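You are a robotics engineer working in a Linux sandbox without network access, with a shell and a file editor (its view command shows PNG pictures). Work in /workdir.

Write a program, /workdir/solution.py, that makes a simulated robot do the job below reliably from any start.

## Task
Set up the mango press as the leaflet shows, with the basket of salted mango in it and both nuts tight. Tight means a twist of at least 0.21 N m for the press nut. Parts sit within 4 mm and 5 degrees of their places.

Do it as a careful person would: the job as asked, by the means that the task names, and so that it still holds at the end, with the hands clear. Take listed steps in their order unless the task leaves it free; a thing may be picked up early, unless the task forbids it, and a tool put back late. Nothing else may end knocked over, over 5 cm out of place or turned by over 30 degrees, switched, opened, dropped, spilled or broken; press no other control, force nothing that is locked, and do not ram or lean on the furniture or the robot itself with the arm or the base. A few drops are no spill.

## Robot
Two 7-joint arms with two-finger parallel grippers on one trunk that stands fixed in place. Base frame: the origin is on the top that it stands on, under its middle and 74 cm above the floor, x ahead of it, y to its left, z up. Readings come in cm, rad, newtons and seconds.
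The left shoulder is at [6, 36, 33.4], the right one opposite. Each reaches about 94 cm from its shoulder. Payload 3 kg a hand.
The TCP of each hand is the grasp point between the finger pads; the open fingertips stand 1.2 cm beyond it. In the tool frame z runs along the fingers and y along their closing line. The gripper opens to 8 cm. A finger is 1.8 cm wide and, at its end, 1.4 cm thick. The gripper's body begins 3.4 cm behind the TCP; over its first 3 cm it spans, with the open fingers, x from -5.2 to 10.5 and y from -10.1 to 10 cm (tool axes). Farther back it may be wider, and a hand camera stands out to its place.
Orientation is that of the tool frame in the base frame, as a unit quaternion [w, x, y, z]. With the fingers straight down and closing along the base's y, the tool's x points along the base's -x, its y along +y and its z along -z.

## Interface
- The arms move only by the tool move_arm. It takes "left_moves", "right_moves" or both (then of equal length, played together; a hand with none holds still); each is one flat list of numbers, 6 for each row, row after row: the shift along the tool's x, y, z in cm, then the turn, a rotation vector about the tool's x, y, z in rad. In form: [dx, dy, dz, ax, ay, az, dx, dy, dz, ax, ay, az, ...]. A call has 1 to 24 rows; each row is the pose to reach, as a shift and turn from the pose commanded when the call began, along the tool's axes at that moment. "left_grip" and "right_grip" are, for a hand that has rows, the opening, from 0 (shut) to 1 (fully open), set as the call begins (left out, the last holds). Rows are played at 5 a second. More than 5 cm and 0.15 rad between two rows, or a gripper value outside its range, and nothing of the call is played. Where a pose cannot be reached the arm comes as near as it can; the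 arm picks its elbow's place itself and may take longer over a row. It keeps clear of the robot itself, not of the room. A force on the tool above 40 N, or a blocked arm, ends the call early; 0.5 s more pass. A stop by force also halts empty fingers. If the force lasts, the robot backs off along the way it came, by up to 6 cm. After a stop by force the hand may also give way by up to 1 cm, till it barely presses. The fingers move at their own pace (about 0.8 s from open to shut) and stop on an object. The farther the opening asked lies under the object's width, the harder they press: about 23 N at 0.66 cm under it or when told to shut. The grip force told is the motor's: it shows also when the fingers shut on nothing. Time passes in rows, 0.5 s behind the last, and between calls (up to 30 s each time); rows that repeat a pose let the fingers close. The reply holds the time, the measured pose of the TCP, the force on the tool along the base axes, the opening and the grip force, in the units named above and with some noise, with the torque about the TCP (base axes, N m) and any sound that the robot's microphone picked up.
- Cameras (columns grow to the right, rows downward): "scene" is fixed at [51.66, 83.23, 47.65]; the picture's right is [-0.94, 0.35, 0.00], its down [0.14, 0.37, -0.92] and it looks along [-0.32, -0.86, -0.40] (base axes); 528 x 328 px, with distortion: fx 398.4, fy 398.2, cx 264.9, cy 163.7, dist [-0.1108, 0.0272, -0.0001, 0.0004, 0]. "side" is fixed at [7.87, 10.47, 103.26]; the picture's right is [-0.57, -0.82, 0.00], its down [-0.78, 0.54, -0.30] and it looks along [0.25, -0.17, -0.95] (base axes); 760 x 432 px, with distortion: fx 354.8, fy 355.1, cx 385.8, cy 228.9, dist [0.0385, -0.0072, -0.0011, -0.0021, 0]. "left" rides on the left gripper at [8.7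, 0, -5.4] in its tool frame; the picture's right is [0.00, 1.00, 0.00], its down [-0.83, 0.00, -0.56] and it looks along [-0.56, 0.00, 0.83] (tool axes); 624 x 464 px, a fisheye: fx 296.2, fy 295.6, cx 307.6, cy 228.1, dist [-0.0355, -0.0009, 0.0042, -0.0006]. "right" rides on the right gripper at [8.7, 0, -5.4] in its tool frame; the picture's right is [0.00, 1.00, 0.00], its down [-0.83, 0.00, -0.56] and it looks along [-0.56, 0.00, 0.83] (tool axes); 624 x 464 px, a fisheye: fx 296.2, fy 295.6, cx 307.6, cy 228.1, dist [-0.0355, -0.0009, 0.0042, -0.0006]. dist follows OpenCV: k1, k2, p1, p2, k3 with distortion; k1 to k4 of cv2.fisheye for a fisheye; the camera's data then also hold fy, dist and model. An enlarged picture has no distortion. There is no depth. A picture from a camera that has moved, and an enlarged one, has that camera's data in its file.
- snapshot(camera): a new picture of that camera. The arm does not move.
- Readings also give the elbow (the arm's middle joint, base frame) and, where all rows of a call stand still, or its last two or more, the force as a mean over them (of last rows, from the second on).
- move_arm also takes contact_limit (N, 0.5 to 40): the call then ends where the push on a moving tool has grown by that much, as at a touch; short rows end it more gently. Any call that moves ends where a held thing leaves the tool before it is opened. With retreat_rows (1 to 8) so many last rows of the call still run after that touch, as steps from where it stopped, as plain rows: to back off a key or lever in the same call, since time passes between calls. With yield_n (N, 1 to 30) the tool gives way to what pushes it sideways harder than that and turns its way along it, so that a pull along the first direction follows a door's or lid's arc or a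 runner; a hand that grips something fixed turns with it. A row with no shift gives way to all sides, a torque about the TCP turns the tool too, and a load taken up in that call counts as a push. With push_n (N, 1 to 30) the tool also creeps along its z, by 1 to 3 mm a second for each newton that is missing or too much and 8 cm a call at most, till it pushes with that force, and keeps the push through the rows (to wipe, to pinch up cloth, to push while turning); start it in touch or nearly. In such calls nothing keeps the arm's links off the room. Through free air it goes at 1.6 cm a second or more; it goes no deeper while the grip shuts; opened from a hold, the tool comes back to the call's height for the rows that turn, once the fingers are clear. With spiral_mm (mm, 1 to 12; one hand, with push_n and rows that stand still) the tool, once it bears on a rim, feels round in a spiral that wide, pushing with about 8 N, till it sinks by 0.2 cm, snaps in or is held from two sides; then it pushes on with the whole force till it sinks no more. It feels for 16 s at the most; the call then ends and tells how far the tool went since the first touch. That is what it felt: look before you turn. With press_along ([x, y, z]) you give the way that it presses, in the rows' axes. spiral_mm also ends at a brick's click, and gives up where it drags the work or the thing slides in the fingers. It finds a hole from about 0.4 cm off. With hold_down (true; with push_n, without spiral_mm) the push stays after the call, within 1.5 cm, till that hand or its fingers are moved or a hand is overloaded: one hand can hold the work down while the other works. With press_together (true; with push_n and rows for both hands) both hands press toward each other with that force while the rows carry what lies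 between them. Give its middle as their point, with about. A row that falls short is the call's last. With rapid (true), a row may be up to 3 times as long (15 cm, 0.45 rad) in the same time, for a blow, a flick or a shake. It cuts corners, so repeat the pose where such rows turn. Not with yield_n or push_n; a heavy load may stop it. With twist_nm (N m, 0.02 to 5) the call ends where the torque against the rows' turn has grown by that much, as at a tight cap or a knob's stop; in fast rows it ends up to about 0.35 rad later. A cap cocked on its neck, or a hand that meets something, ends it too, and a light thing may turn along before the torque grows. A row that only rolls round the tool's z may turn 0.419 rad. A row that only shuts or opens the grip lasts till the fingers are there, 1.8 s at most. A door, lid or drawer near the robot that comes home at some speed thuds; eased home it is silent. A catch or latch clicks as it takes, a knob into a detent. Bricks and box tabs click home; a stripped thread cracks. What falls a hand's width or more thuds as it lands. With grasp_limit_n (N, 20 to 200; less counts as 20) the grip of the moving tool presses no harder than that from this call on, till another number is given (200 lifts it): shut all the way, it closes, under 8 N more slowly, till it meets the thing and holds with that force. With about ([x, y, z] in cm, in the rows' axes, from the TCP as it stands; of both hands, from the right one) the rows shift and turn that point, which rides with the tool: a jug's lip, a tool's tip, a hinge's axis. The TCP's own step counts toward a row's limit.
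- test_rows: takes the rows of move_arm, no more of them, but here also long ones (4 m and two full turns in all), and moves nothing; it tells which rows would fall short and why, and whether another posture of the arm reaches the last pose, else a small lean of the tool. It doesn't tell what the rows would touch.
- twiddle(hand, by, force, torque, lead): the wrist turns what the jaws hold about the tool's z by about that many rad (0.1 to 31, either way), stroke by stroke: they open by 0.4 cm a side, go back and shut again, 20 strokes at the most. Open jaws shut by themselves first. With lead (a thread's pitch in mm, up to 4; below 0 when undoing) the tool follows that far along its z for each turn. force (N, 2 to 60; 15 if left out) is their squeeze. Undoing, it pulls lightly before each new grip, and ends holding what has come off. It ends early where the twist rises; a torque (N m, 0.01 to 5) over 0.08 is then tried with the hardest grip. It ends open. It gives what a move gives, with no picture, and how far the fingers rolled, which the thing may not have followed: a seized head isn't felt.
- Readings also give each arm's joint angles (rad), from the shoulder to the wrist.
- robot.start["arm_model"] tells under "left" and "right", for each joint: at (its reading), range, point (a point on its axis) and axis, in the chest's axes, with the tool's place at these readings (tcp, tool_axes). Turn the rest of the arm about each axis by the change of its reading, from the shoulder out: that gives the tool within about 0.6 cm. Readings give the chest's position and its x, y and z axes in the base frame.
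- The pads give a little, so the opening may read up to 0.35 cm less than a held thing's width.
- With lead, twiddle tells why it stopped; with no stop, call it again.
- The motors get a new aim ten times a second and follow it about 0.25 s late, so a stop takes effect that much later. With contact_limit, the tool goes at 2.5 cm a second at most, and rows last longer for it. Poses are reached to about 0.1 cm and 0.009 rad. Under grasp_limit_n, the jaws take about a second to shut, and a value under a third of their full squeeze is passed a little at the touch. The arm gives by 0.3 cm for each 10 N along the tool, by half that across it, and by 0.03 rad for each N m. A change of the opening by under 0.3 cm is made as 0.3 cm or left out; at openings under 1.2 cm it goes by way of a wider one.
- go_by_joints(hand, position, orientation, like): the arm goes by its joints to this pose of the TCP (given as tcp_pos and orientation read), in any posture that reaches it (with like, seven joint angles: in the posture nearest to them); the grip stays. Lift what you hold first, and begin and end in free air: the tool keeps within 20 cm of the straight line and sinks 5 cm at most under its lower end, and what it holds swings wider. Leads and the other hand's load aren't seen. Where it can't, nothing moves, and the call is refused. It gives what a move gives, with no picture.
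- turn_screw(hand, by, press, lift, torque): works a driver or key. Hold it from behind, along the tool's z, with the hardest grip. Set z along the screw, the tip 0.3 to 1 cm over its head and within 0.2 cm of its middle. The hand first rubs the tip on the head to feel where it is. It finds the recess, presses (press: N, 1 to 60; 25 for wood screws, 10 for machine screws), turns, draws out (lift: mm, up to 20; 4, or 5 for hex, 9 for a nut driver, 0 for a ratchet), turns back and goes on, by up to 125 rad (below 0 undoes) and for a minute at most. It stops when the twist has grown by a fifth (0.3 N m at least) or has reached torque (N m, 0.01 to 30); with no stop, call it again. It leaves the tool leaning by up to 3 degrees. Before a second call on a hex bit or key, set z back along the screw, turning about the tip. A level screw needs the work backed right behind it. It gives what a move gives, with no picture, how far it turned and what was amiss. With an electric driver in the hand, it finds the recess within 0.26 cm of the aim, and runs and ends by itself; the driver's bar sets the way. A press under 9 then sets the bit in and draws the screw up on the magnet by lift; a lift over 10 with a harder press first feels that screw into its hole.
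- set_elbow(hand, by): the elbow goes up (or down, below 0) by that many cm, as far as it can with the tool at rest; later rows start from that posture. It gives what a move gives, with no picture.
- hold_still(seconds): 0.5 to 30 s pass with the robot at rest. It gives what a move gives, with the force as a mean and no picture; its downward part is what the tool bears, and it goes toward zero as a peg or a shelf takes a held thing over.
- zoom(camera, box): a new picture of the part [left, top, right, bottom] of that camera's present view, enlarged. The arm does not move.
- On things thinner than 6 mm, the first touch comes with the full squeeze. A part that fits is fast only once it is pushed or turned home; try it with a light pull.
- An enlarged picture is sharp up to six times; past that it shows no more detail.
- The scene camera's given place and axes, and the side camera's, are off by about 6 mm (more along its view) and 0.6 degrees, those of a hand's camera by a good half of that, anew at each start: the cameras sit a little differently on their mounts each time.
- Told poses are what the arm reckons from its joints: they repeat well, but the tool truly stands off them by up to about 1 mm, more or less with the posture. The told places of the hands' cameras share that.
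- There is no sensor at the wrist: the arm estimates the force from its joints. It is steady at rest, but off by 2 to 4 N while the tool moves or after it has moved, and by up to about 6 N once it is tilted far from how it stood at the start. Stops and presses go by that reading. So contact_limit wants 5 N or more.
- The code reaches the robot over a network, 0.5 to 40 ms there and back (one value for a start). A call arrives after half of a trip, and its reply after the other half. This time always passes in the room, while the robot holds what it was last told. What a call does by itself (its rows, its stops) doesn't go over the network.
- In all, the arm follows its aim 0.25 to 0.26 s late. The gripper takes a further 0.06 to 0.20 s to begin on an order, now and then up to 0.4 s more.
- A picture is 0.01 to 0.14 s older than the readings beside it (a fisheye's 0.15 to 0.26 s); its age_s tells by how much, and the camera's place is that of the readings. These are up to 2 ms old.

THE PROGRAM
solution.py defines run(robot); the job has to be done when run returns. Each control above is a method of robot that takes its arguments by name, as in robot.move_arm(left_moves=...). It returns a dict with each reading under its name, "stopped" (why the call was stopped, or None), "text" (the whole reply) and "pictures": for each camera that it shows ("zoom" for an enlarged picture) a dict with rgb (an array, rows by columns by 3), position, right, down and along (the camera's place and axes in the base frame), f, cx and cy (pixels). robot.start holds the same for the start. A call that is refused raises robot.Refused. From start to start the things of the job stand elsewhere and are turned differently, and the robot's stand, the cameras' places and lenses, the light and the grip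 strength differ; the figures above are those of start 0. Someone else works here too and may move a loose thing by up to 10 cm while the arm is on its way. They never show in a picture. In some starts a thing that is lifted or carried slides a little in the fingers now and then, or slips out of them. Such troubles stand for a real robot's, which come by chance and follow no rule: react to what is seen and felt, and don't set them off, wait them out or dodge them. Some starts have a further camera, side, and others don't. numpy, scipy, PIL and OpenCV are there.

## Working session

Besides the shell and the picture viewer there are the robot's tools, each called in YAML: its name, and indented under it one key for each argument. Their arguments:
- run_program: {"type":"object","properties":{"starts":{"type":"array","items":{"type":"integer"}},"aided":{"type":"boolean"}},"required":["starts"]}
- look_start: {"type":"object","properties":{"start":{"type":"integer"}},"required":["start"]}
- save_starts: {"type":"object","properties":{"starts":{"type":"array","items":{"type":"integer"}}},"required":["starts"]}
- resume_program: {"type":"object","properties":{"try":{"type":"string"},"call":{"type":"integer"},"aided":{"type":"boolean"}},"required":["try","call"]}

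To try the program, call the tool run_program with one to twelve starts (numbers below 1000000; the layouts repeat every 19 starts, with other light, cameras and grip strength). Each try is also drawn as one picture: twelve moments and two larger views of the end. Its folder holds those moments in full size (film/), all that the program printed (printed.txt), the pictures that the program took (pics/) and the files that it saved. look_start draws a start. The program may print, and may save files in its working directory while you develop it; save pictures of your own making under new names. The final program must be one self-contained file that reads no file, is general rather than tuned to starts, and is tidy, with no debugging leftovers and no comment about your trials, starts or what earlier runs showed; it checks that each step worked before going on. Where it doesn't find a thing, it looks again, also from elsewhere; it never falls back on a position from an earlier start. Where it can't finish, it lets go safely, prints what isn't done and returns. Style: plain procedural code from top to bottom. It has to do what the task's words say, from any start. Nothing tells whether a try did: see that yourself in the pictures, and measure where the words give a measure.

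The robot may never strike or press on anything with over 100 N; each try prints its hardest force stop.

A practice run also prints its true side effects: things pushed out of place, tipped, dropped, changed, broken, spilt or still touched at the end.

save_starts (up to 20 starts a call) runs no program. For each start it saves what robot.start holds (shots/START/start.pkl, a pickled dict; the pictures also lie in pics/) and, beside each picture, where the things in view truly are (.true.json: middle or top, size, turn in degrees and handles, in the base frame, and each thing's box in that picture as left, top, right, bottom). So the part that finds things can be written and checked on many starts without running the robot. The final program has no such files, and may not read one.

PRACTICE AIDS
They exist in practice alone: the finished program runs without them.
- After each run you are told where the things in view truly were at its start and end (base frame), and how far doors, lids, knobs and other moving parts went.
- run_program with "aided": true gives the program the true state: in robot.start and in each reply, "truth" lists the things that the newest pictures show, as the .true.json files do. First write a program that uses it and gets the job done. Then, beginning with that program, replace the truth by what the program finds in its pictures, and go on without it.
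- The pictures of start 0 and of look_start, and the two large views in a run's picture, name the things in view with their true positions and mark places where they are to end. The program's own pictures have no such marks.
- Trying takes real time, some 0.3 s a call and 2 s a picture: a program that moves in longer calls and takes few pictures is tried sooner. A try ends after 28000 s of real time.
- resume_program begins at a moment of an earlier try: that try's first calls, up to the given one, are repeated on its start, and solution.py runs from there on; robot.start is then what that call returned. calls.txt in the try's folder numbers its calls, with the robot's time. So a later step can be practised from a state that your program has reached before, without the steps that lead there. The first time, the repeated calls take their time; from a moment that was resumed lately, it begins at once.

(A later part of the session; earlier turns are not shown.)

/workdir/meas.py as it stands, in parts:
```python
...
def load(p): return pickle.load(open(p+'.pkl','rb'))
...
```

View /workdir/m.png

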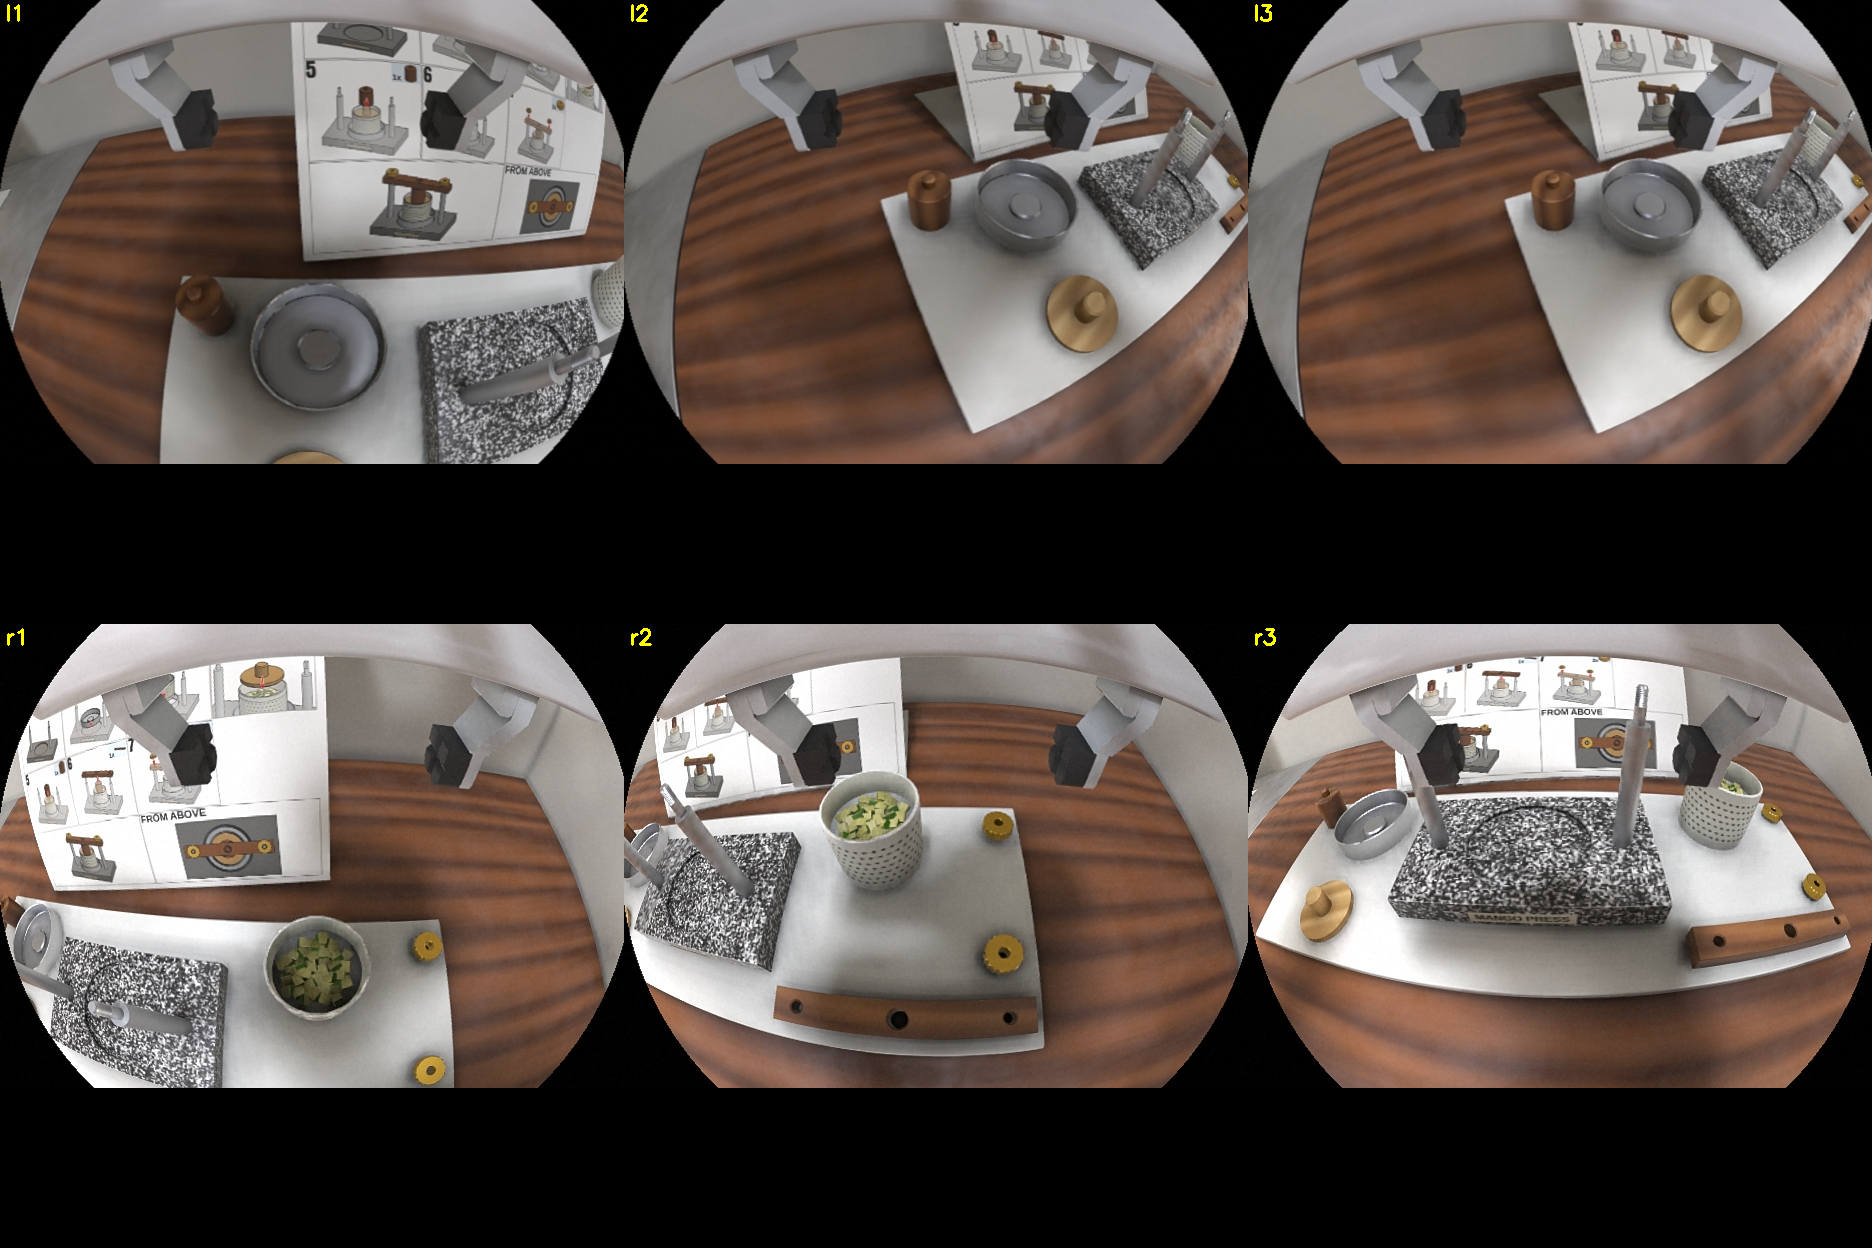

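```bash
mkdir -p /workdir/src && cd /workdir/src && cat > a_head.py <<'EOF'
"""Sets up the mango press: dish, basket, plate, block, bar, then both nuts tight.

Lengths are in cm, angles in rad, poses are 4 x 4 matrices in the base frame.
A part's frame lies in the middle of its foot, with z up.
"""
from types import SimpleNamespace as Record

import cv2
import numpy as np
from scipy.spatial.transform import Rotation

DEG = np.pi / 180
HANDS = ("left", "right")
SIDE = {"left": 1, "right": -1}
SHOULDER = {"left": np.array([6.0, 36.0, 33.4]), "right": np.array([6.0, -36.0, 33.4])}
FLIP = np.diag([-1.0, 1.0, -1.0, 1.0])

BOARD_TOP = 0.8
POST = 7.8
POST_TOP = 16.5
PITCH_MM = 1.25
NUT_SEAT = 15.4

# A shape is a list of tiers: (x, y, size, bottom, top). The size is a radius or a
# pair of half lengths.
SHAPES = {
    "board": [(0, 0, (12.0, 33.0), 0, 0.8)],
    "bed": [(0, 0, (6.6, 10.8), 0, 2.6)]
    + [(0, y, *tier) for y in (-POST, POST) for tier in ((0.8, 2.6, 12.95), (0.4, 12.95, 15.65))],
    "dish": [(0, 0, 5.2, 0, 2.6)],
    "basket": [(0, 0, 4.0, 0, 7.0)],
    "plate": [(0, 0, 3.6, 0, 0.8), (0, 0, 1.1, 0.8, 3.0)],
    "block": [(0, 0, 2.0, 0, 4.4), (0, 0, 0.6, 4.4, 5.4)],
    "bar": [(0, 0, (9.8, 1.4), 0, 1.6)],
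    "nut": [(0, 0, 1.5, 0, 1.4)],
}

# height: of the part; grip: height of the grasp point over its foot; offsets: of its
# middle from the grasp point (tool x, y); width: between the pads; entry, seat: height
# of its foot where it meets the press and where it rests; yaws: of the hand at the
# press, in degrees.
PARTS = {
    "dish": Record(height=2.6, grip=2.1, offsets=[(0, 5.1), (0, -5.1)], width=0.3,
                   entry=3.4, seat=2.9, yaws=(-105, -90, -75, 75, 90, 105)),
    "basket": Record(height=7.0, grip=6.5, offsets=[(0, 3.88), (0, -3.88)], width=0.3,
                     entry=4.6, seat=3.3, yaws=(-105, -90, -75, 75, 90, 105)),
    "plate": Record(height=3.0, grip=2.5, offsets=[(0, 0)], width=2.2,
                    entry=10.3, seat=8.5, yaws=(-130, -50, 50, 130)),
    "block": Record(height=5.4, grip=3.6, offsets=[(0, 0)], width=4.0,
                    entry=11.5, seat=9.3, yaws=(-130, -50, 50, 130)),
    "bar": Record(height=1.6, grip=1.4, offsets=[(0, 0), (-3, 0), (3, 0), (-5.5, 0), (5.5, 0)],
                  width=2.8, entry=POST_TOP, seat=13.8, yaws=(-90, 90)),
    "nut": Record(height=1.4, grip=1.35, offsets=[(0, 0)], width=2.9,
                  entry=POST_TOP, seat=16.1, yaws=range(-180, 180, 30)),
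}


class Trouble(Exception):
    """A step cannot be finished."""


# ---------------------------------------------------------------- geometry

def frame(x=0.0, y=0.0, z=0.0, yaw=0.0):
    c, s = np.cos(yaw), np.sin(yaw)
    return np.array([[c, -s, 0, x], [s, c, 0, y], [0, 0, 1, z], [0, 0, 0, 1]])


def nudge(shift_and_turn):
    pose = frame(*shift_and_turn[:3])
    pose[:3, :3] = Rotation.from_rotvec(shift_and_turn[3:]).as_matrix()
    return pose


def inverse(pose):
    return np.linalg.inv(pose)


def apply(pose, points):
    return points @ pose[:3, :3].T + pose[:3, 3]


def turn_of(pose):
    return Rotation.from_matrix(pose[:3, :3]).as_rotvec()


def yaw_of(pose):
    return np.arctan2(pose[1, 0], pose[0, 0])


def tilt_of(pose):
    return np.arccos(min(1.0, abs(pose[2, 2])))


def wrap(angle):
    return (angle + np.pi) % (2 * np.pi) - np.pi


def apart(a, b):
    """Level distance between two poses."""
    return np.linalg.norm(a[:2, 3] - b[:2, 3])


def at_height(pose, z):
    return frame(z=z - pose[2, 3]) @ pose


def outline(size, spacing):
    """Points round a circle or a rectangle, and their outward normals."""
    if np.isscalar(size):
        count = 4 * max(3, round(np.pi * size / 2 / spacing))
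        angles = (np.arange(count) + 0.5) * 2 * np.pi / count
        normals = np.stack([np.cos(angles), np.sin(angles), 0 * angles], -1)
        return size * normals, normals
    points, normals = [], []
    for axis in (0, 1):
        count = max(3, round(2 * size[1 - axis] / spacing))
        for sign in (-1, 1):
            normal = sign * np.eye(3)[axis]
            for along in ((np.arange(count) + 0.5) * 2 / count - 1) * size[1 - axis]:
                points.append(size[axis] * normal + along * np.eye(3)[1 - axis])
                normals.append(normal)
    return np.array(points), np.array(normals)


EOF
cat > b_arm.py <<'EOF'
# ---------------------------------------------------------------- moving the arms

def call(job, control, **arguments):
    reply = getattr(job.robot, control)(**arguments)
    if "left_tcp_pos" in reply:
        job.readings = reply
    return reply


def tool(job, hand):
    w, x, y, z = job.readings[hand + "_orientation"]
    pose = frame(*job.readings[hand + "_tcp_pos"])
    pose[:3, :3] = Rotation.from_quat([x, y, z, w]).as_matrix()
    return pose


def opening(job, hand):
    return job.readings[hand + "_opening"]


def azimuth(hand, pose):
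    x, y = pose[:2, 3] - SHOULDER[hand][:2]
    return np.arctan2(y, x)


def wrist_turn(hand, pose):
    """How far the last joint stands from the middle of its range at this pose."""
    return wrap(yaw_of(pose @ FLIP) - azimuth(hand, pose) + SIDE[hand] * 45 * DEG)


def between(hand, start, goal, step, turn_step=0.13):
    """Poses along the straight way, turning the way that the wrist's range allows."""
    spin = (azimuth(hand, goal) + wrist_turn(hand, goal)
            - azimuth(hand, start) - wrist_turn(hand, start))
    lean = turn_of(frame(yaw=-spin) @ goal @ inverse(start))
    shift = goal[:3, 3] - start[:3, 3]
    count = 1 + int(max(np.linalg.norm(shift) / step, (abs(spin) + np.linalg.norm(lean)) / turn_step))
    poses = []
    for t in np.arange(1, count + 1) / count:
        pose = frame(yaw=t * spin) @ nudge(np.r_[0, 0, 0, t * lean]) @ start
        pose[:3, 3] = start[:3, 3] + t * shift
        poses.append(pose)
    return poses


def rows_for(start, poses):
    rows, last = [], np.zeros(3)
    for pose in poses:
        relative = inverse(start) @ pose
        turn = turn_of(relative)
        if np.linalg.norm(turn - last) > np.pi:
            turn = turn - 2 * np.pi * turn / np.linalg.norm(turn)
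        rows += [float(value) for value in (*relative[:3, 3], *turn)]
        last = turn
    return rows


def play(job, hand, poses, **options):
    """Runs through the poses; tells why the arm stopped early, or None."""
    for first in range(0, len(poses), 22):
        rows = rows_for(tool(job, hand), poses[first:first + 22])
        stopped = call(job, "move_arm", **{hand + "_moves": rows}, **options)["stopped"]
        if stopped:
            return stopped
    return None


def move(job, hand, goal, step=3.0, **options):
    stopped = play(job, hand, between(hand, tool(job, hand), goal, step), **options)
    if not stopped and np.linalg.norm(tool(job, hand)[:3, 3] - goal[:3, 3]) > 0.7:
        return "the arm fell short"
    return stopped


def settle(job, hand, goal):
    """Takes out what is left of the error after a move."""
    for _ in range(3):
        error = inverse(tool(job, hand)) @ goal
        if np.linalg.norm(error[:3, 3]) < 0.03 and np.linalg.norm(turn_of(error)) < 0.003:
            break
        stopped = move(job, hand, goal, step=0.5)
        if stopped:
            return stopped
    return None


def set_jaws(job, hand, width):
    """Opens or shuts the fingers where the hand stands."""
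    return call(job, "move_arm", **{hand + "_moves": [0.0] * 6,
                                    hand + "_grip": float(np.clip(width / 8, 0, 1))})["stopped"]


def rise(job, hand, z, step=2.0):
    here = tool(job, hand)
    return move(job, hand, at_height(here, z), step) if here[2, 3] < z - 0.5 else None


def travel(job, hand, goal, step=3.5):
    """Takes the empty hand over the press to a pose in free air."""
    stopped = rise(job, hand, TRAVEL) or move(job, hand, goal, step)
    if stopped:
        raise Trouble(f"the {hand} arm was stopped on its way: {stopped}")


def pointing_down(x, y, z, yaw):
    return frame(x, y, z, yaw) @ FLIP


def park(job, hand):
    goal = pointing_down(45, 36 * SIDE[hand], 40, 0)
    if np.linalg.norm(tool(job, hand)[:3, 3] - goal[:3, 3]) > 1:
        travel(job, hand, goal)


def other(hand):
    return "left" if hand == "right" else "right"


# ---------------------------------------------------------------- planning

TRAVEL = 21.0


def carry_height(name):
    return max(TRAVEL, POST_TOP + 2.0 + PARTS[name].grip)


def free_width(name):
    return PARTS[name].width + 2.0


def obstacles(job, but=None):
    """Points along the upper edges of all that the hand has to keep clear of."""
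    things = [("bed", job.bed)] + job.loose + [(name, job.bed @ pose) for name, pose in job.built]
    points = [apply(pose, outline(size, 0.5)[0] + [x, y, top])
              for name, pose in things if pose is not but
              for x, y, size, _, top in SHAPES[name]]
    y, z = (grid.ravel() for grid in np.meshgrid(np.arange(-36.0, 37), np.arange(0.0, 27)))
    leaflet = apply(job.board, np.stack([12.8 + 0.53 * z, y, z], -1))
    mast = outline(6.0, 1.0)[0] + [3, 0, 99]
    return np.vstack(points + [leaflet, mast])


def clearance(hand, pose, width, points):
    """The least gap between those points and the hand and wrist at this pose."""
    in_hand = apply(inverse(pose), points)
    in_arm = apply(inverse(frame(*pose[:3, 3], azimuth(hand, pose)) @ FLIP), points)
    # Each piece: its range in x and in y, and how far down it reaches along z.
    pieces = [
        (in_hand, (-0.9, 0.9), (-width / 2 - 1.4, width / 2 + 1.4), 1.2),
        (in_hand, (-1.2, 1.2), (-width / 2 - 2.8, width / 2 + 2.8), -0.6),
        (in_hand, (-2.6, 2.6), (-10.2, 10.2), -3.4),
        (in_hand, (-5.3, 10.6), (-1.7, 1.7), -3.4),
        (in_hand, (-5.2, 5.2), (-5.2, 9.0), -9.0),
        (in_arm, (0.0, 16.0), (-9.0, 9.0), -15.0),
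    ]
    gaps = []
    for local, (x0, x1), (y0, y1), low in pieces:
        beyond = np.maximum(np.maximum([x0, y0] - local[:, :2], local[:, :2] - [x1, y1]), 0)
        gaps.append(np.maximum(np.linalg.norm(beyond, axis=1), local[:, 2] - low).min())
    return min(gaps)


def elbow_is_free(job, hand, pose):
    """The right elbow must not lean back toward the wall beside the table."""
    if hand == "left":
        return True
    out = np.linalg.norm(pose[:2, 3] - SHOULDER[hand][:2]) - 8.8
    up = pose[2, 3] + 20.7 - SHOULDER[hand][2]
    span = np.hypot(out, up)
    bend = np.arccos(np.clip((32.7 ** 2 + span ** 2 - 39.3 ** 2) / (2 * 32.7 * span), -1, 1))
    lean = 32.7 * np.cos(np.arctan2(up, out) + bend)
    return lean * np.sin(azimuth(hand, pose)) > -4.0


def in_reach(job, hand, waypoints):
    start = last = tool(job, hand)
    if last[2, 3] < TRAVEL - 0.5:
        waypoints = [at_height(last, TRAVEL)] + waypoints
    poses = []
    for pose in waypoints:
        if abs(wrist_turn(hand, pose)) > 155 * DEG:
            return False
        if not all(elbow_is_free(job, hand, on_way) for on_way in between(hand, last, pose, 5.0, 9.0)):
            return False
        poses += between(hand, last, pose, 99.0, 1.5)
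        last = pose
    try:
        reply = call(job, "test_rows", **{hand + "_moves": rows_for(start, poses)})
    except job.robot.Refused:
        return False
    return "fall short" not in reply["text"]


def awkwardness(hand, pose, width, points):
    """A cost for working at this pose; infinite where the hand has no room."""
    room = clearance(hand, pose, width, points)
    if room < 0.4:
        return np.inf
    distance = np.linalg.norm(pose[:2, 3] - SHOULDER[hand][:2])
    return (4 / min(room, 3.0) + (wrist_turn(hand, pose) / (100 * DEG)) ** 2
            + max(0, 36 - distance, distance - 66) / 3)


def plan_carry(job, name, place, seat):
    """Chooses the hand, its hold on the part, and its yaw at both ends of the way."""
    part, width, height = PARTS[name], free_width(name), carry_height(name)
    points = obstacles(job, but=place)
    pick_yaws = yaw_of(place) + np.array([0, np.pi]) if name == "bar" else np.arange(24) * 15 * DEG
    choices = {hand: [] for hand in HANDS}
    for hand in HANDS:
        for x, y in part.offsets:
            hold = frame(x, y, part.grip) @ FLIP
            rests = [job.bed @ seat @ frame(yaw=yaw * DEG) @ inverse(hold) for yaw in part.yaws]
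            rest_cost = [awkwardness(hand, pose, width, points) for pose in rests]
            for yaw in pick_yaws:
                grasp = frame(*place[:3, 3], yaw) @ inverse(hold)
                cost = awkwardness(hand, grasp, width, points) + abs(x) / 2 + (hand != job.hand) / 2
                for rest, extra, rest_yaw in zip(rests, rest_cost, part.yaws):
                    if cost + extra < np.inf:
                        choices[hand].append(Record(cost=cost + extra, hand=hand, hold=hold, grasp=grasp,
                                                    rest=rest, yaw=rest_yaw * DEG))
    for hand in sorted(HANDS, key=lambda hand: min([c.cost for c in choices[hand]], default=np.inf)):
        if choices[hand]:
            take_turn(job, hand)
        failed = []
        for choice in sorted(choices[hand], key=lambda choice: choice.cost):
            if any(pose is choice.grasp or pose is choice.rest for pose in failed):
                continue
            above = at_height(choice.grasp, height)
            if not in_reach(job, hand, [above, choice.grasp]):
                failed.append(choice.grasp)
            elif not in_reach(job, hand, [above, at_height(choice.rest, height), choice.rest]):
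                failed.append(choice.rest)
            else:
                return choice
    raise Trouble(f"neither hand can get at the {name}")


def take_turn(job, hand):
    """Makes this the working hand; the other one waits aside."""
    park(job, other(hand))
    job.hand = hand


EOF
cat > aided_job.py <<'EOF'
import pickle, time
NAMES={'brine dish':'dish','mango basket':'basket','pressing plate':'plate','pressure block':'block','press bar':'bar','press nut':'nut','press bed':'bed'}
LOG=[]
def look(job,hand,tag,**extra):
    call(job,'hold_still',seconds=0.5)
    r=call(job,'snapshot',camera=hand)
    pic={k:v for k,v in r['pictures'][hand].items() if k!='rgb'}
    T=[]
    for t in r['truth']:
        if t['name'] in NAMES:
            n=NAMES[t['name']]; c=t['centre']
            T.append((n,frame(c[0],c[1],c[2]-t['size'][2]/2 if n!='bed' else 0.8,(t['yaw']+(90 if n=='bed' else 0))*DEG),t['tilt']))
    LOG.append(dict(tag=tag,hand=hand,pic=pic,tool=tool(job,hand),opening=opening(job,hand),truth=r['truth'],T=T,bed=job.bed,built=list(job.built),time=r['time_s'],**extra))
    pickle.dump(LOG,open('log.pkl','wb'))
    for n,p,tilt in T:
        if n=='bed':
            if job.bed is not None and apart(p,job.bed)>0.15: print('   BED MOVED',p[:3,3])
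            job.bed=p
    seen=[(n,p) for n,p,tilt in T if n!='bed' and p[2,3]<1.5]
    for n,p in seen:
        same=[i for i,(m,q) in enumerate(job.loose) if m==n]
        if same:
            i=min(same,key=lambda i:apart(job.loose[i][1],p)); d=apart(job.loose[i][1],p)
            if n=='nut' and d>0.5 and len(same)+sum(m=='nut' for m,_ in job.built)<2: job.loose.append((n,p)); continue
            if d>0.3: print('   MOVED',n,job.loose[i][1][:3,3],'->',p[:3,3],'at',tag,'tcp',tool(job,hand)[:3,3])
            job.loose[i]=(n,p)
        else: job.loose.append((n,p))
    return T
def held(job,hand,name,hold,tag):
    T=look(job,hand,tag,name=name,hold=hold)
    t=tool(job,hand); want=t@hold
    c=[(p,tilt) for n,p,tilt in T if n==name]
    if not c: print('   not seen',tag); return hold
    p,tilt=min(c,key=lambda a:np.linalg.norm(a[0][:3,3]-want[:3,3]))
    new=hold.copy(); new[:3,3]=(inverse(t)@p)[:3,3]
    print('  ',tag,'in hand',np.round(new[:3,3],2),'tilt',tilt,'dyaw',round(wrap(yaw_of(p)-yaw_of(t@FLIP))/DEG),'open',opening(job,hand))
    if name=='bar' or np.linalg.norm(new[:3,3]-hold[:3,3])>0.15: return new
    return hold
def do_part(job,name,seat):
    part=PARTS[name]
    for attempt in range(5):
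        place=[p for n,p in job.loose if n==name][0]
        t0=time.time(); c=plan_carry(job,name,place,seat); h=c.hand
        print(name,h,'grasp',np.round(c.grasp[:3,3],1),round(yaw_of(c.grasp@FLIP)/DEG),'rest',np.round(c.rest[:3,3],1),round(c.yaw/DEG),'cost',round(c.cost,1),'room',round(clearance(h,c.grasp,free_width(name),obstacles(job,place)),1),'t',round(time.time()-t0,1))
        H=carry_height(name)
        travel(job,h,at_height(c.grasp,H))
        look(job,h,name+'_above',name=name)
        if min(apart(p,place) for n,p in job.loose if n==name)>0.3: continue
        set_jaws(job,h,free_width(name))
        hover=at_height(c.grasp,place[2,3]+part.height+2.5)
        s=move(job,h,hover,0.5,contact_limit=10) or settle(job,h,hover)
        if s: print('   STOP hover',s); continue
        look(job,h,name+'_hover',name=name)
        if min(apart(p,place) for n,p in job.loose if n==name)>0.3: continue
        s=move(job,h,c.grasp,0.5,contact_limit=8) or settle(job,h,c.grasp)
        if s: print('   STOP down',s); continue
        look(job,h,name+'_pre',name=name)
        if min(apart(p,place) for n,p in job.loose if n==name)>0.3: continue
        s=set_jaws(job,h,0); print('   shut',s,opening(job,h),job.readings[h+'_gripper_force'],job.readings[h+'_wrist_force'],job.readings[h+'_elbow'])
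        hold=c.hold
        s=rise(job,h,H,1.5)
        if not s:
            hold=held(job,h,name,hold,name+'_lifted')
            goal=job.bed@seat@frame(yaw=c.yaw)@inverse(hold)
            s=move(job,h,at_height(goal,H),2.0)
        if not s:
            hold=held(job,h,name,hold,name+'_over')
            goal=job.bed@seat@frame(yaw=c.yaw)@inverse(hold)
            near=frame(z=part.entry+0.8-part.seat)@goal
            s=settle(job,h,at_height(goal,H)) or move(job,h,near,0.5,contact_limit=10) or settle(job,h,near)
        if s:
            print('   STOP carry',s,tool(job,h)[:3,3],opening(job,h))
            T=look(job,h,name+'_lost',name=name); print([(n,np.round(p[:3,3],1),t) for n,p,t in T if n==name])
            if opening(job,h)>0.15: raise Trouble('stopped while holding')
            set_jaws(job,h,free_width(name)); continue
        hold=held(job,h,name,hold,name+'_near')
        goal=job.bed@seat@frame(yaw=c.yaw)@inverse(hold)
        settle(job,h,frame(z=part.entry+0.4-part.seat)@goal)
        s=move(job,h,frame(z=-0.6)@goal,0.2,contact_limit=8)
        print('   insert',s,'err',np.round(tool(job,h)[:3,3]-goal[:3,3],2),job.readings[h+'_wrist_force'])
        hold=held(job,h,name,hold,name+'_in')
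        job.loose=[(n,p) for n,p in job.loose if not(n==name and apart(p,place)<0.5)]
        if name=='nut':
            axis=job.bed@seat
            d=-1
            poses=[axis@frame(z=-0.02*i*0.13,yaw=-0.13*i)@inverse(axis)@tool(job,h) for i in range(1,16)]
            s=play(job,h,poses,push_n=4)
            print('   first turn',s,np.round(tool(job,h)[:3,3],2),job.readings[h+'_wrist_force'],job.readings[h+'_wrist_torque'],opening(job,h),job.readings[h+'_joint angles'][6])
            held(job,h,name,hold,name+'_turned')
        set_jaws(job,h,part.width+1.2)
        job.built.append((name,seat@frame(yaw=c.yaw)))
        rise(job,h,max(TRAVEL,tool(job,h)[2,3]+5))
        T=look(job,h,name+'_set',name=name); print('   set',[(np.round((inverse(job.bed@seat)@p)[:3,3],1),t) for n,p,t in T if n==name])
        return
    raise Trouble('no luck with '+name)
def run(robot):
    job=Record(robot=robot,readings=robot.start,bed=None,board=None,loose=[],built=[],hand='left')
    for h in HANDS:
        rise(job,h,34,3.0)
    for h in HANDS:
        travel(job,h,pointing_down(42,26*SIDE[h],34,-90*DEG*SIDE[h]))
    for h in HANDS: look(job,h,'survey')
    job.board=at_height(job.bed,0)
    for h in ('right','left'):
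        take_turn(job,h)
        for yaw,z,back in ((30,22,1.0),(-60,30,-2.0),(-150,22,1.0)):
            g=job.bed@pointing_down(0,0,z-0.8,yaw*DEG*SIDE[h])@frame(x=back)
            ok=in_reach(job,h,[g])
            if not ok: print('calib out of reach',h,yaw); continue
            travel(job,h,g); look(job,h,'calib')
    for name in ('dish','basket','plate','block','bar'):
        do_part(job,name,frame(z=PARTS[name].seat-BOARD_TOP))
    for y in (POST,-POST):
        do_part(job,'nut',frame(0,y,PARTS['nut'].seat-BOARD_TOP))
    park(job,job.hand)
EOF
cat a_head.py b_arm.py aided_job.py > ../solution.py && cd .. && python -c "import solution"
```

```text
(no output)
```

run_program:
  starts: [1]
  aided: true

```text
start 1: the program crashed; ended at 9 s after 6 calls; force stops 0; side effects: none; picture: runs/011_start1/film.png
truly, at the start (base frame, cm): brine dish middle [38.2, 22.8, 2.1], turned -90.0 degrees; mango basket middle [38.8, -16.2, 4.3], turned -90.0 degrees; pressing plate middle [27.1, 23.9, 2.3], turned -175.0 degrees; pressure block middle [26.8, 33.9, 3.5], turned 39.0 degrees; press bar middle [23.8, -18.9, 1.6], turned -90.0 degrees; press nut middle [22.0, -1.2, 1.5], turned 27.0 degrees; press nut middle [31.2, -11.7, 1.5], turned -154.0 degrees; mango press leaflet middle [58.2, 2.5, 13.3], turned -95.0 degrees
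truly, at the end (base frame, cm): brine dish middle [38.2, 22.8, 2.1], turned -90.0 degrees; mango basket middle [38.8, -16.2, 4.3], turned -90.0 degrees; pressing plate middle [27.1, 23.9, 2.3], turned -175.0 degrees; pressure block middle [26.8, 33.9, 3.5], turned 39.0 degrees; press bar middle [23.8, -18.9, 1.6], turned -90.0 degrees; press nut middle [22.0, -1.2, 1.5], turned 27.0 degrees; press nut middle [31.2, -11.7, 1.5], turned -154.0 degrees; mango press leaflet middle [58.2, 2.5, 13.3], turned -95.0 degrees; press bed middle [33.0, 3.3, 8.6], turned -90.0 degrees; press work board middle [33.0, 3.3, 0.4], turned -90.0 degrees
Traceback (most recent call last):
  File "solution.py", line 472, in run
    for h in HANDS: look(job,h,'survey')
                    ~~~~^^^^^^^^^^^^^^^^
  File "solution.py", line 383, in look
    LOG.append(dict(tag=tag,hand=hand,pic=pic,tool=tool(job,hand),opening=opening(job,hand),truth=r['truth'],T=T,bed=job.bed,built=list(job.built),time=r['time_s'],**extra))
                                                                                                                                                        ~^^^^^^^^^^
KeyError: 'time_s'
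```

```bash
cd /workdir/src && sed -i "s/time=r\['time_s'\]/time=job.readings['time_s'],keys=list(r)/" aided_job.py && cat a_head.py b_arm.py aided_job.py > ../solution.py
```

```text
(no output)
```

run_program:
  starts: [1]
  aided: true

```text
start 1: the program crashed; ended at 44 s after 34 calls; force stops 0; side effects: none; picture: runs/012_start1/film.png
truly, at the start (base frame, cm): brine dish middle [38.2, 22.8, 2.1], turned -90.0 degrees; mango basket middle [38.8, -16.2, 4.3], turned -90.0 degrees; pressing plate middle [27.1, 23.9, 2.3], turned -175.0 degrees; pressure block middle [26.8, 33.9, 3.5], turned 39.0 degrees; press bar middle [23.8, -18.9, 1.6], turned -90.0 degrees; press nut middle [22.0, -1.2, 1.5], turned 27.0 degrees; press nut middle [31.2, -11.7, 1.5], turned -154.0 degrees; mango press leaflet middle [58.2, 2.5, 13.3], turned -95.0 degrees
truly, at the end (base frame, cm): brine dish middle [38.2, 22.8, 2.1], turned -90.0 degrees; mango basket middle [38.8, -16.2, 4.3], turned -90.0 degrees; pressing plate middle [27.1, 23.9, 2.3], turned -175.0 degrees; pressure block middle [26.8, 33.9, 3.5], turned 39.0 degrees; press bar middle [23.8, -18.9, 1.6], turned -90.0 degrees; press nut middle [22.0, -1.2, 1.5], turned 27.0 degrees; press nut middle [31.2, -11.7, 1.5], turned -154.0 degrees; press bed middle [33.0, 3.3, 8.6], turned -90.0 degrees; press work board middle [33.0, 3.3, 0.4], turned -90.0 degrees; mango press leaflet middle [58.2, 2.5, 13.3], turned -95.0 degrees
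Traceback (most recent call last):
  File "solution.py", line 482, in run
    do_part(job,name,frame(z=PARTS[name].seat-BOARD_TOP))
    ~~~~~~~^^^^^^^^^^^^^^^^^^^^^^^^^^^^^^^^^^^^^^^^^^^^^^
  File "solution.py", line 413, in do_part
    t0=time.time(); c=plan_carry(job,name,place,seat); h=c.hand
                      ~~~~~~~~~~^^^^^^^^^^^^^^^^^^^^^
  File "solution.py", line 362, in plan_carry
    raise Trouble(f"neither hand can get at the {name}")
<run_path>.Trouble: neither hand can get at the dish
```

```bash
cd /workdir/src && python - <<'EOF'
s=open('b_arm.py').read()
s=s.replace("rest_cost = [awkwardness(hand, pose, width, points) for pose in rests]","rest_cost = [awkwardness(hand, pose, width, points[points[:, 2] > pose[2, 3]]) for pose in rests]")
open('b_arm.py','w').write(s)
EOF
cat a_head.py b_arm.py aided_job.py > ../solution.py && cd .. && python - <<'EOF'
import pickle,numpy as np
import solution as s
L=pickle.load(open('runs/012_start1/log.pkl','rb'))
print(L[0]['keys'])
for l in L: print(l['tag'],l['hand'],np.round(l['tool'][:3,3],1),[t[0] for t in l['T']])
# offline plan check with everything reachable
s.in_reach=lambda *a:True
s.take_turn=lambda job,h:None
import json
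for st in range(19):
    T={}
    import glob
    things=[]
    for f in glob.glob(f'shots/{st}/pics/*.true.json'):
        for t in json.load(open(f))['things']:
            if t['name'] in s.NAMES and not any(t['centre']==u['centre'] for u in things): things.append(t)
    loose=[(s.NAMES[t['name']],s.frame(*t['centre'][:2],0.8,t['yaw']*s.DEG)) for t in things if 'bed' not in t['name']]
    b=[t for t in things if 'bed' in t['name']]
    bed=s.frame(*b[0]['centre'][:2],0.8) if b else s.frame(33,-1.7 if st==2 else 3.3,0.8) if st!=15 else s.frame(28,-1.7,0.8)
    job=s.Record(bed=bed,board=s.at_height(bed,0),loose=loose,built=[],hand='left')
    out=[]
    for name,y in (('dish',0),('basket',0),('plate',0),('block',0),('bar',0),('nut',7.8),('nut',-7.8)):
        place=[p for n,p in job.loose if n==name][0]; seat=s.frame(0,y,s.PARTS[name].seat-0.8)
        try:
            c=s.plan_carry(job,name,place,seat); job.hand=c.hand
            out.append(f"{name} {c.hand[0]} {s.yaw_of(c.grasp@s.FLIP)/s.DEG:.0f}>{c.yaw/s.DEG:.0f} r{s.clearance(c.hand,c.grasp,s.free_width(name),s.obstacles(job,place)):.1f} c{c.cost:.0f}")
        except s.Trouble as e: out.append('!!!'+name)
        job.loose=[(n,p) for n,p in job.loose if p is not place]; job.built.append((name,seat))
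    print(st,' | '.join(out))
EOF
```

```text
['stopped', 'text', 'taken', 'truth', 'pictures']
survey left [42. 26. 34.] ['dish', 'basket', 'plate', 'block', 'bar', 'nut', 'nut', 'bed']
survey right [ 42. -26.  34.] ['dish', 'basket', 'plate', 'block', 'bar', 'nut', 'nut', 'bed']
calib right [32.   3.7 22. ] ['dish', 'basket', 'plate', 'block', 'bar', 'nut', 'nut', 'bed']
calib right [34.   5.  29.9] ['dish', 'basket', 'plate', 'block', 'bar', 'nut', 'nut', 'bed']
calib right [33.9  2.8 22.1] ['dish', 'basket', 'plate', 'block', 'bar', 'nut', 'nut', 'bed']
calib left [32.1  2.8 22. ] ['dish', 'basket', 'plate', 'block', 'bar', 'nut', 'nut', 'bed']
calib left [34.   1.6 30. ] ['dish', 'basket', 'plate', 'block', 'bar', 'nut', 'nut', 'bed']
calib left [33.9  3.8 22. ] ['dish', 'basket', 'plate', 'block', 'bar', 'nut', 'nut', 'bed']
0 dish r 120>90 r1.5 c5 | basket r 75>75 r3.8 c4 | plate r 120>130 r1.9 c4 | block l 0>-130 r2.7 c4 | bar l -90>-90 r2.2 c4 | nut l -120>-90 r3.4 c3 | nut r 0>90 r1.6 c5
1 dish r 120>90 r1.5 c5 | basket r 75>75 r3.8 c4 | plate r 120>130 r1.9 c4 | block r 120>130 r4.9 c5 | bar l -90>-90 r2.2 c4 | !!!nut | nut r 75>90 r1.3 c5
2 dish l -15>-90 r2.9 c5 | basket l -60>-75 r3.1 c4 | plate r 120>130 r2.2 c4 | block r 120>130 r5.7 c3 | bar l -90>-90 r2.6 c5 | nut r 75>90 r3.5 c6 | nut r 0>90 r1.7 c4
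3 dish l -15>-90 r2.9 c5 | basket l -60>-75 r3.1 c4 | plate r 105>130 r1.9 c4 | block l -15>-130 r2.8 c7 | bar l -90>-90 r2.2 c4 | !!!nut | nut l -120>-90 r2.6 c3
4 dish l -15>-90 r2.9 c5 | basket l -105>-75 r3.0 c4 | plate r 120>130 r2.6 c4 | block r 120>130 r6.8 c4 | bar l -90>-90 r2.1 c4 | nut l -120>-90 r1.0 c6 | nut r 15>90 r2.8 c4
5 dish l -15>-90 r2.9 c5 | basket l -60>-75 r3.1 c4 | plate r 105>130 r1.5 c5 | block l 0>-130 r2.9 c7 | bar l -125>-90 r3.4 c3 | !!!nut | nut l -105>-90 r3.3 c3
6 dish r 120>90 r1.5 c5 | basket r 75>75 r3.8 c4 | plate r 120>130 r2.3 c3 | block l -15>-130 r3.8 c5 | bar l -90>-90 r1.3 c5 | nut r 120>120 r3.4 c5 | nut r 15>90 r2.6 c3
7 dish r 120>90 r1.5 c5 | basket r 75>75 r3.8 c4 | plate r 105>130 r3.3 c3 | block r 120>130 r3.5 c4 | bar l -90>-90 r2.0 c6 | nut r 75>120 r3.4 c5 | nut r 15>90 r2.6 c4
8 dish r 120>90 r1.5 c5 | basket r 30>105 r3.4 c4 | plate r 120>130 r3.3 c3 | block l -30>-130 r3.6 c5 | bar l -90>-90 r2.2 c4 | nut r 90>120 r2.1 c5 | nut l -120>-90 r1.8 c4
9 dish l -60>-90 r1.4 c5 | basket l -120>-90 r2.3 c5 | plate r 90>130 r1.9 c4 | block r 30>130 r2.8 c4 | bar l -90>-90 r1.0 c7 | !!!nut | nut r 60>90 r4.2 c7
10 dish r 120>90 r1.5 c5 | basket r 75>75 r3.8 c4 | plate r 105>130 r1.9 c4 | block r 120>130 r4.0 c6 | bar l -90>-90 r2.2 c4 | nut r 15>120 r2.6 c4 | nut l -120>-90 r3.0 c4
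11 dish r 120>90 r1.5 c5 | basket r 75>75 r3.8 c4 | plate r 135>130 r3.3 c3 | block l -45>-130 r3.7 c6 | bar l -90>-90 r2.2 c4 | nut l -30>-90 r2.6 c4 | nut l -120>-90 r2.6 c3
12 dish r 120>90 r1.5 c5 | basket r 75>75 r3.8 c4 | plate r 105>130 r2.6 c3 | block l -45>-130 r3.9 c6 | bar l -48>-90 r6.0 c4 | nut r 90>120 r2.1 c5 | nut r 15>90 r2.6 c3
13 dish r 120>90 r1.5 c5 | basket l -60>-90 r3.1 c5 | plate r 105>130 r1.9 c4 | block r 135>130 r2.8 c6 | bar l -90>-90 r3.0 c5 | nut l -15>-90 r3.5 c5 | !!!nut
14 dish l -15>-90 r2.9 c5 | basket l -45>-75 r3.9 c5 | plate r 45>130 r2.8 c4 | block l -30>-130 r3.0 c7 | bar l -90>-90 r2.2 c4 | nut r 90>120 r2.1 c5 | nut r 30>90 r3.6 c4
15 dish r 120>90 r1.5 c5 | basket l -60>-90 r3.1 c5 | plate l -120>-130 r1.5 c8 | block r 120>130 r3.0 c4 | bar l -90>-90 r2.2 c4 | !!!nut | nut l -120>-120 r4.1 c4
16 dish l -15>-90 r2.6 c5 | basket l -60>-75 r3.1 c4 | plate r 120>130 r2.6 c4 | block l 0>-130 r2.9 c7 | bar l -90>-90 r0.6 c9 | nut r 90>120 r2.1 c5 | nut r 75>90 r5.6 c5
17 dish r 120>90 r1.5 c6 | basket l -120>-90 r2.3 c5 | plate l -105>-130 r5.7 c8 | block r 30>130 r3.2 c4 | bar l -90>-90 r0.7 c15 | nut l -120>-90 r0.7 c7 | nut l -120>-120 r0.7 c9
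18 dish r 75>-105 r1.3 c10 | basket r 90>90 r3.9 c4 | plate r 90>130 r1.9 c4 | block r 135>130 r2.8 c7 | bar l -71>-90 r1.2 c7 | nut r 90>120 r3.4 c5 | nut l -135>-90 r2.5 c4
```

```bash
cd /workdir && cat > plancheck.py <<'EOF'
import pickle,numpy as np,json,glob
import solution as s
NAMES={'brine dish':'dish','mango basket':'basket','pressing plate':'plate','pressure block':'block','press bar':'bar','press nut':'nut','press bed':'bed'}
s.in_reach=lambda *a:True
s.take_turn=lambda job,h:None
for st in range(19):
    things=[]
    for f in glob.glob(f'shots/{st}/pics/*.true.json'):
        for t in json.load(open(f))['things']:
            if t['name'] in NAMES and not any(t['centre']==u['centre'] for u in things): things.append(t)
    loose=[(NAMES[t['name']],s.frame(*t['centre'][:2],0.8,t['yaw']*s.DEG)) for t in things if 'bed' not in t['name']]
    b=[t for t in things if 'bed' in t['name']]
    bed=s.frame(*b[0]['centre'][:2],0.8) if b else s.frame(33,-1.7 if st==2 else 3.3,0.8) if st!=15 else s.frame(28,-1.7,0.8)
    job=s.Record(bed=bed,board=s.at_height(bed,0),loose=loose,built=[],hand='left')
    out=[]
    for name,y in (('dish',0),('basket',0),('plate',0),('block',0),('bar',0),('nut',7.8),('nut',-7.8)):
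        place=[p for n,p in job.loose if n==name][0]; seat=s.frame(0,y,s.PARTS[name].seat-0.8)
        try:
            c=s.plan_carry(job,name,place,seat); job.hand=c.hand
            out.append(f"{name} {c.hand[0]} {s.yaw_of(c.grasp@s.FLIP)/s.DEG:.0f}>{c.yaw/s.DEG:.0f} r{s.clearance(c.hand,c.grasp,s.free_width(name),s.obstacles(job,place)):.1f} c{c.cost:.0f}")
        except s.Trouble as e: out.append('!!!'+name)
        job.loose=[(n,p) for n,p in job.loose if p is not place]; job.built.append((name,seat@s.frame(yaw=np.pi/2)))
    print(st,' | '.join(out[4:]))
EOF
python plancheck.py
```

```text
0 bar l -90>-90 r2.2 c4 | nut l -120>-90 r2.0 c4 | nut r 0>90 r1.6 c5
1 bar l -90>-90 r2.2 c4 | nut r 15>120 r1.3 c6 | !!!nut
2 bar l -90>-90 r2.6 c5 | nut r 75>90 r3.5 c6 | nut r 0>90 r1.7 c4
3 bar l -90>-90 r2.2 c4 | nut r 15>120 r1.8 c5 | nut l -120>-90 r1.8 c4
4 bar l -90>-90 r2.1 c4 | nut l -120>-90 r1.0 c6 | nut r 15>90 r2.8 c4
5 bar l -125>-90 r3.4 c3 | nut l 0>-90 r0.8 c7 | nut l -105>-90 r1.8 c4
6 bar l -90>-90 r1.3 c5 | nut r 120>120 r3.4 c5 | nut r 15>90 r2.6 c3
7 bar l -90>-90 r2.0 c6 | nut r 75>120 r3.4 c5 | nut r 15>90 r2.6 c4
8 bar l -90>-90 r2.2 c4 | nut r 75>120 r1.6 c5 | nut l -120>-90 r1.8 c4
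9 bar l -90>-90 r1.0 c7 | !!!nut | nut r 60>90 r4.2 c7
10 bar l -90>-90 r2.2 c4 | nut r 15>120 r2.6 c4 | nut l -120>-90 r3.0 c4
11 bar l -90>-90 r2.2 c4 | nut r 15>120 r3.4 c4 | nut l -120>-90 r1.8 c4
12 bar l -48>-90 r6.0 c4 | nut r 60>120 r2.1 c6 | nut r 15>90 r2.6 c3
13 bar l -90>-90 r3.0 c5 | nut l -15>-90 r3.5 c5 | !!!nut
14 bar l -90>-90 r2.2 c4 | nut r 75>120 r1.6 c5 | nut r 30>90 r3.6 c4
15 bar l -90>-90 r2.2 c4 | !!!nut | nut l -120>-120 r2.8 c4
16 bar l -90>-90 r0.6 c9 | nut r 75>120 r1.6 c5 | nut r 75>90 r5.6 c5
17 bar l -90>-90 r0.7 c15 | nut l -135>-90 r0.7 c7 | nut l -120>-120 r0.7 c9
18 bar l -71>-90 r1.2 c7 | nut r 90>120 r3.4 c5 | nut l -135>-90 r2.5 c4
```

run_program:
  starts: [1]
  aided: true

```text
start 1: the program crashed; ended at 297 s after 260 calls; force stops 0; side effects: none; picture: runs/013_start1/film.png
truly, at the start (base frame, cm): brine dish middle [38.2, 22.8, 2.1], turned -90.0 degrees; mango basket middle [38.8, -16.2, 4.3], turned -90.0 degrees; pressing plate middle [27.1, 23.9, 2.3], turned -175.0 degrees; pressure block middle [26.8, 33.9, 3.5], turned 39.0 degrees; press bar middle [23.8, -18.9, 1.6], turned -90.0 degrees; press nut middle [22.0, -1.2, 1.5], turned 27.0 degrees; press nut middle [31.2, -11.7, 1.5], turned -154.0 degrees; mango press leaflet middle [58.2, 2.5, 13.3], turned -95.0 degrees
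truly, at the end (base frame, cm): brine dish middle [33.0, 3.3, 4.2], turned -124.0 degrees; mango basket middle [33.0, 3.3, 6.8], turned 0.0 degrees; pressing plate middle [33.0, 3.3, 10.0], turned -149.0 degrees; pressure block middle [33.0, 3.3, 12.0], turned 19.0 degrees; press bar middle [23.8, -18.9, 1.6], turned -90.0 degrees; press nut middle [22.0, -1.2, 1.5], turned 27.0 degrees; press nut middle [31.2, -11.7, 1.5], turned -154.0 degrees; press bed middle [33.0, 3.3, 8.6], turned -90.0 degrees; mango press leaflet middle [58.2, 2.5, 13.3], turned -95.0 degrees; press work board middle [33.0, 3.3, 0.4], turned -90.0 degrees
9.7,  0.8]), 0)]
plate right grasp [35.1 19.7  3.3] 105 rest [33.   3.3 11. ] 130 cost 4.6 room 1.4 t 0.3
   shut None 2.1 40.0 [-0.4, 1.2, 0.3] [28.11, -18.23, 49.49]
   plate_lifted in hand [-0.    0.02  2.38] tilt 0 dyaw 81 open 2.1
   plate_over in hand [0.01 0.05 2.46] tilt 0 dyaw 81 open 2.1
   plate_near in hand [0.06 0.03 2.4 ] tilt 0 dyaw 82 open 2.1
   insert stopped in row 14 (right hand): the force on the tool changed by as much as was asked; the commanded pose now lies on the row's line, as far along as the tool got err [ 0.03  0.   -0.08] [-0.3, 1.1, 2.1]
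   plate_in in hand [-0.01  0.02  2.42] tilt 0 dyaw 81 open 2.1
   set [(array([0., 0., 0.]), 0)]
block right grasp [26.8 33.9  4.4] 150 rest [33.   3.3 12.9] 130 cost 5.4 room 4.9 t 1.4
   shut None 3.99 39.9 [-0.1, 1.2, 0.2] [25.11, -10.61, 41.11]
   block_lifted in hand [ 0.05 -0.08  3.66] tilt 0 dyaw -111 open 3.99
   block_over in hand [0.   0.02 3.66] tilt 0 dyaw -111 open 3.99
   block_near in hand [ 0.03 -0.02  3.59] tilt 0 dyaw -111 open 3.99
   insert stopped in row 16 (right hand): the force on the tool changed by as much as was asked; the commanded pose now lies on the row's line, as far along as the tool got err [0.01 0.   0.02] [-1.0, 0.5, 1.5]
   block_in in hand [ 0.   -0.    3.62] tilt 0 dyaw -111 open 3.99
   set [(array([0., 0., 0.]), 0)]
Traceback (most recent call last):
  File "solution.py", line 482, in run
    do_part(job,name,frame(z=PARTS[name].seat-BOARD_TOP))
    ~~~~~~~^^^^^^^^^^^^^^^^^^^^^^^^^^^^^^^^^^^^^^^^^^^^^^
  File "solution.py", line 413, in do_part
    t0=time.time(); c=plan_carry(job,name,place,seat); h=c.hand
                      ~~~~~~~~~~^^^^^^^^^^^^^^^^^^^^^
  File "solution.py", line 350, in plan_carry
    take_turn(job, hand)
    ~~~~~~~~~^^^^^^^^^^^
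  File "solution.py", line 367, in take_turn
    park(job, other(hand))
    ~~~~^^^^^^^^^^^^^^^^^^
  File "solution.py", line 237, in park
    travel(job, hand, goal)
    ~~~~~~^^^^^^^^^^^^^^^^^
  File "solution.py", line 227, in travel
    raise Trouble(f"the {hand} arm was stopped on its way: {stopped}")
<run_path>.Trouble: the right arm was stopped on its way: stopped in row 9 (right hand): the arm was blocked (forearm on something outside); the commanded pose is now the measured one
```

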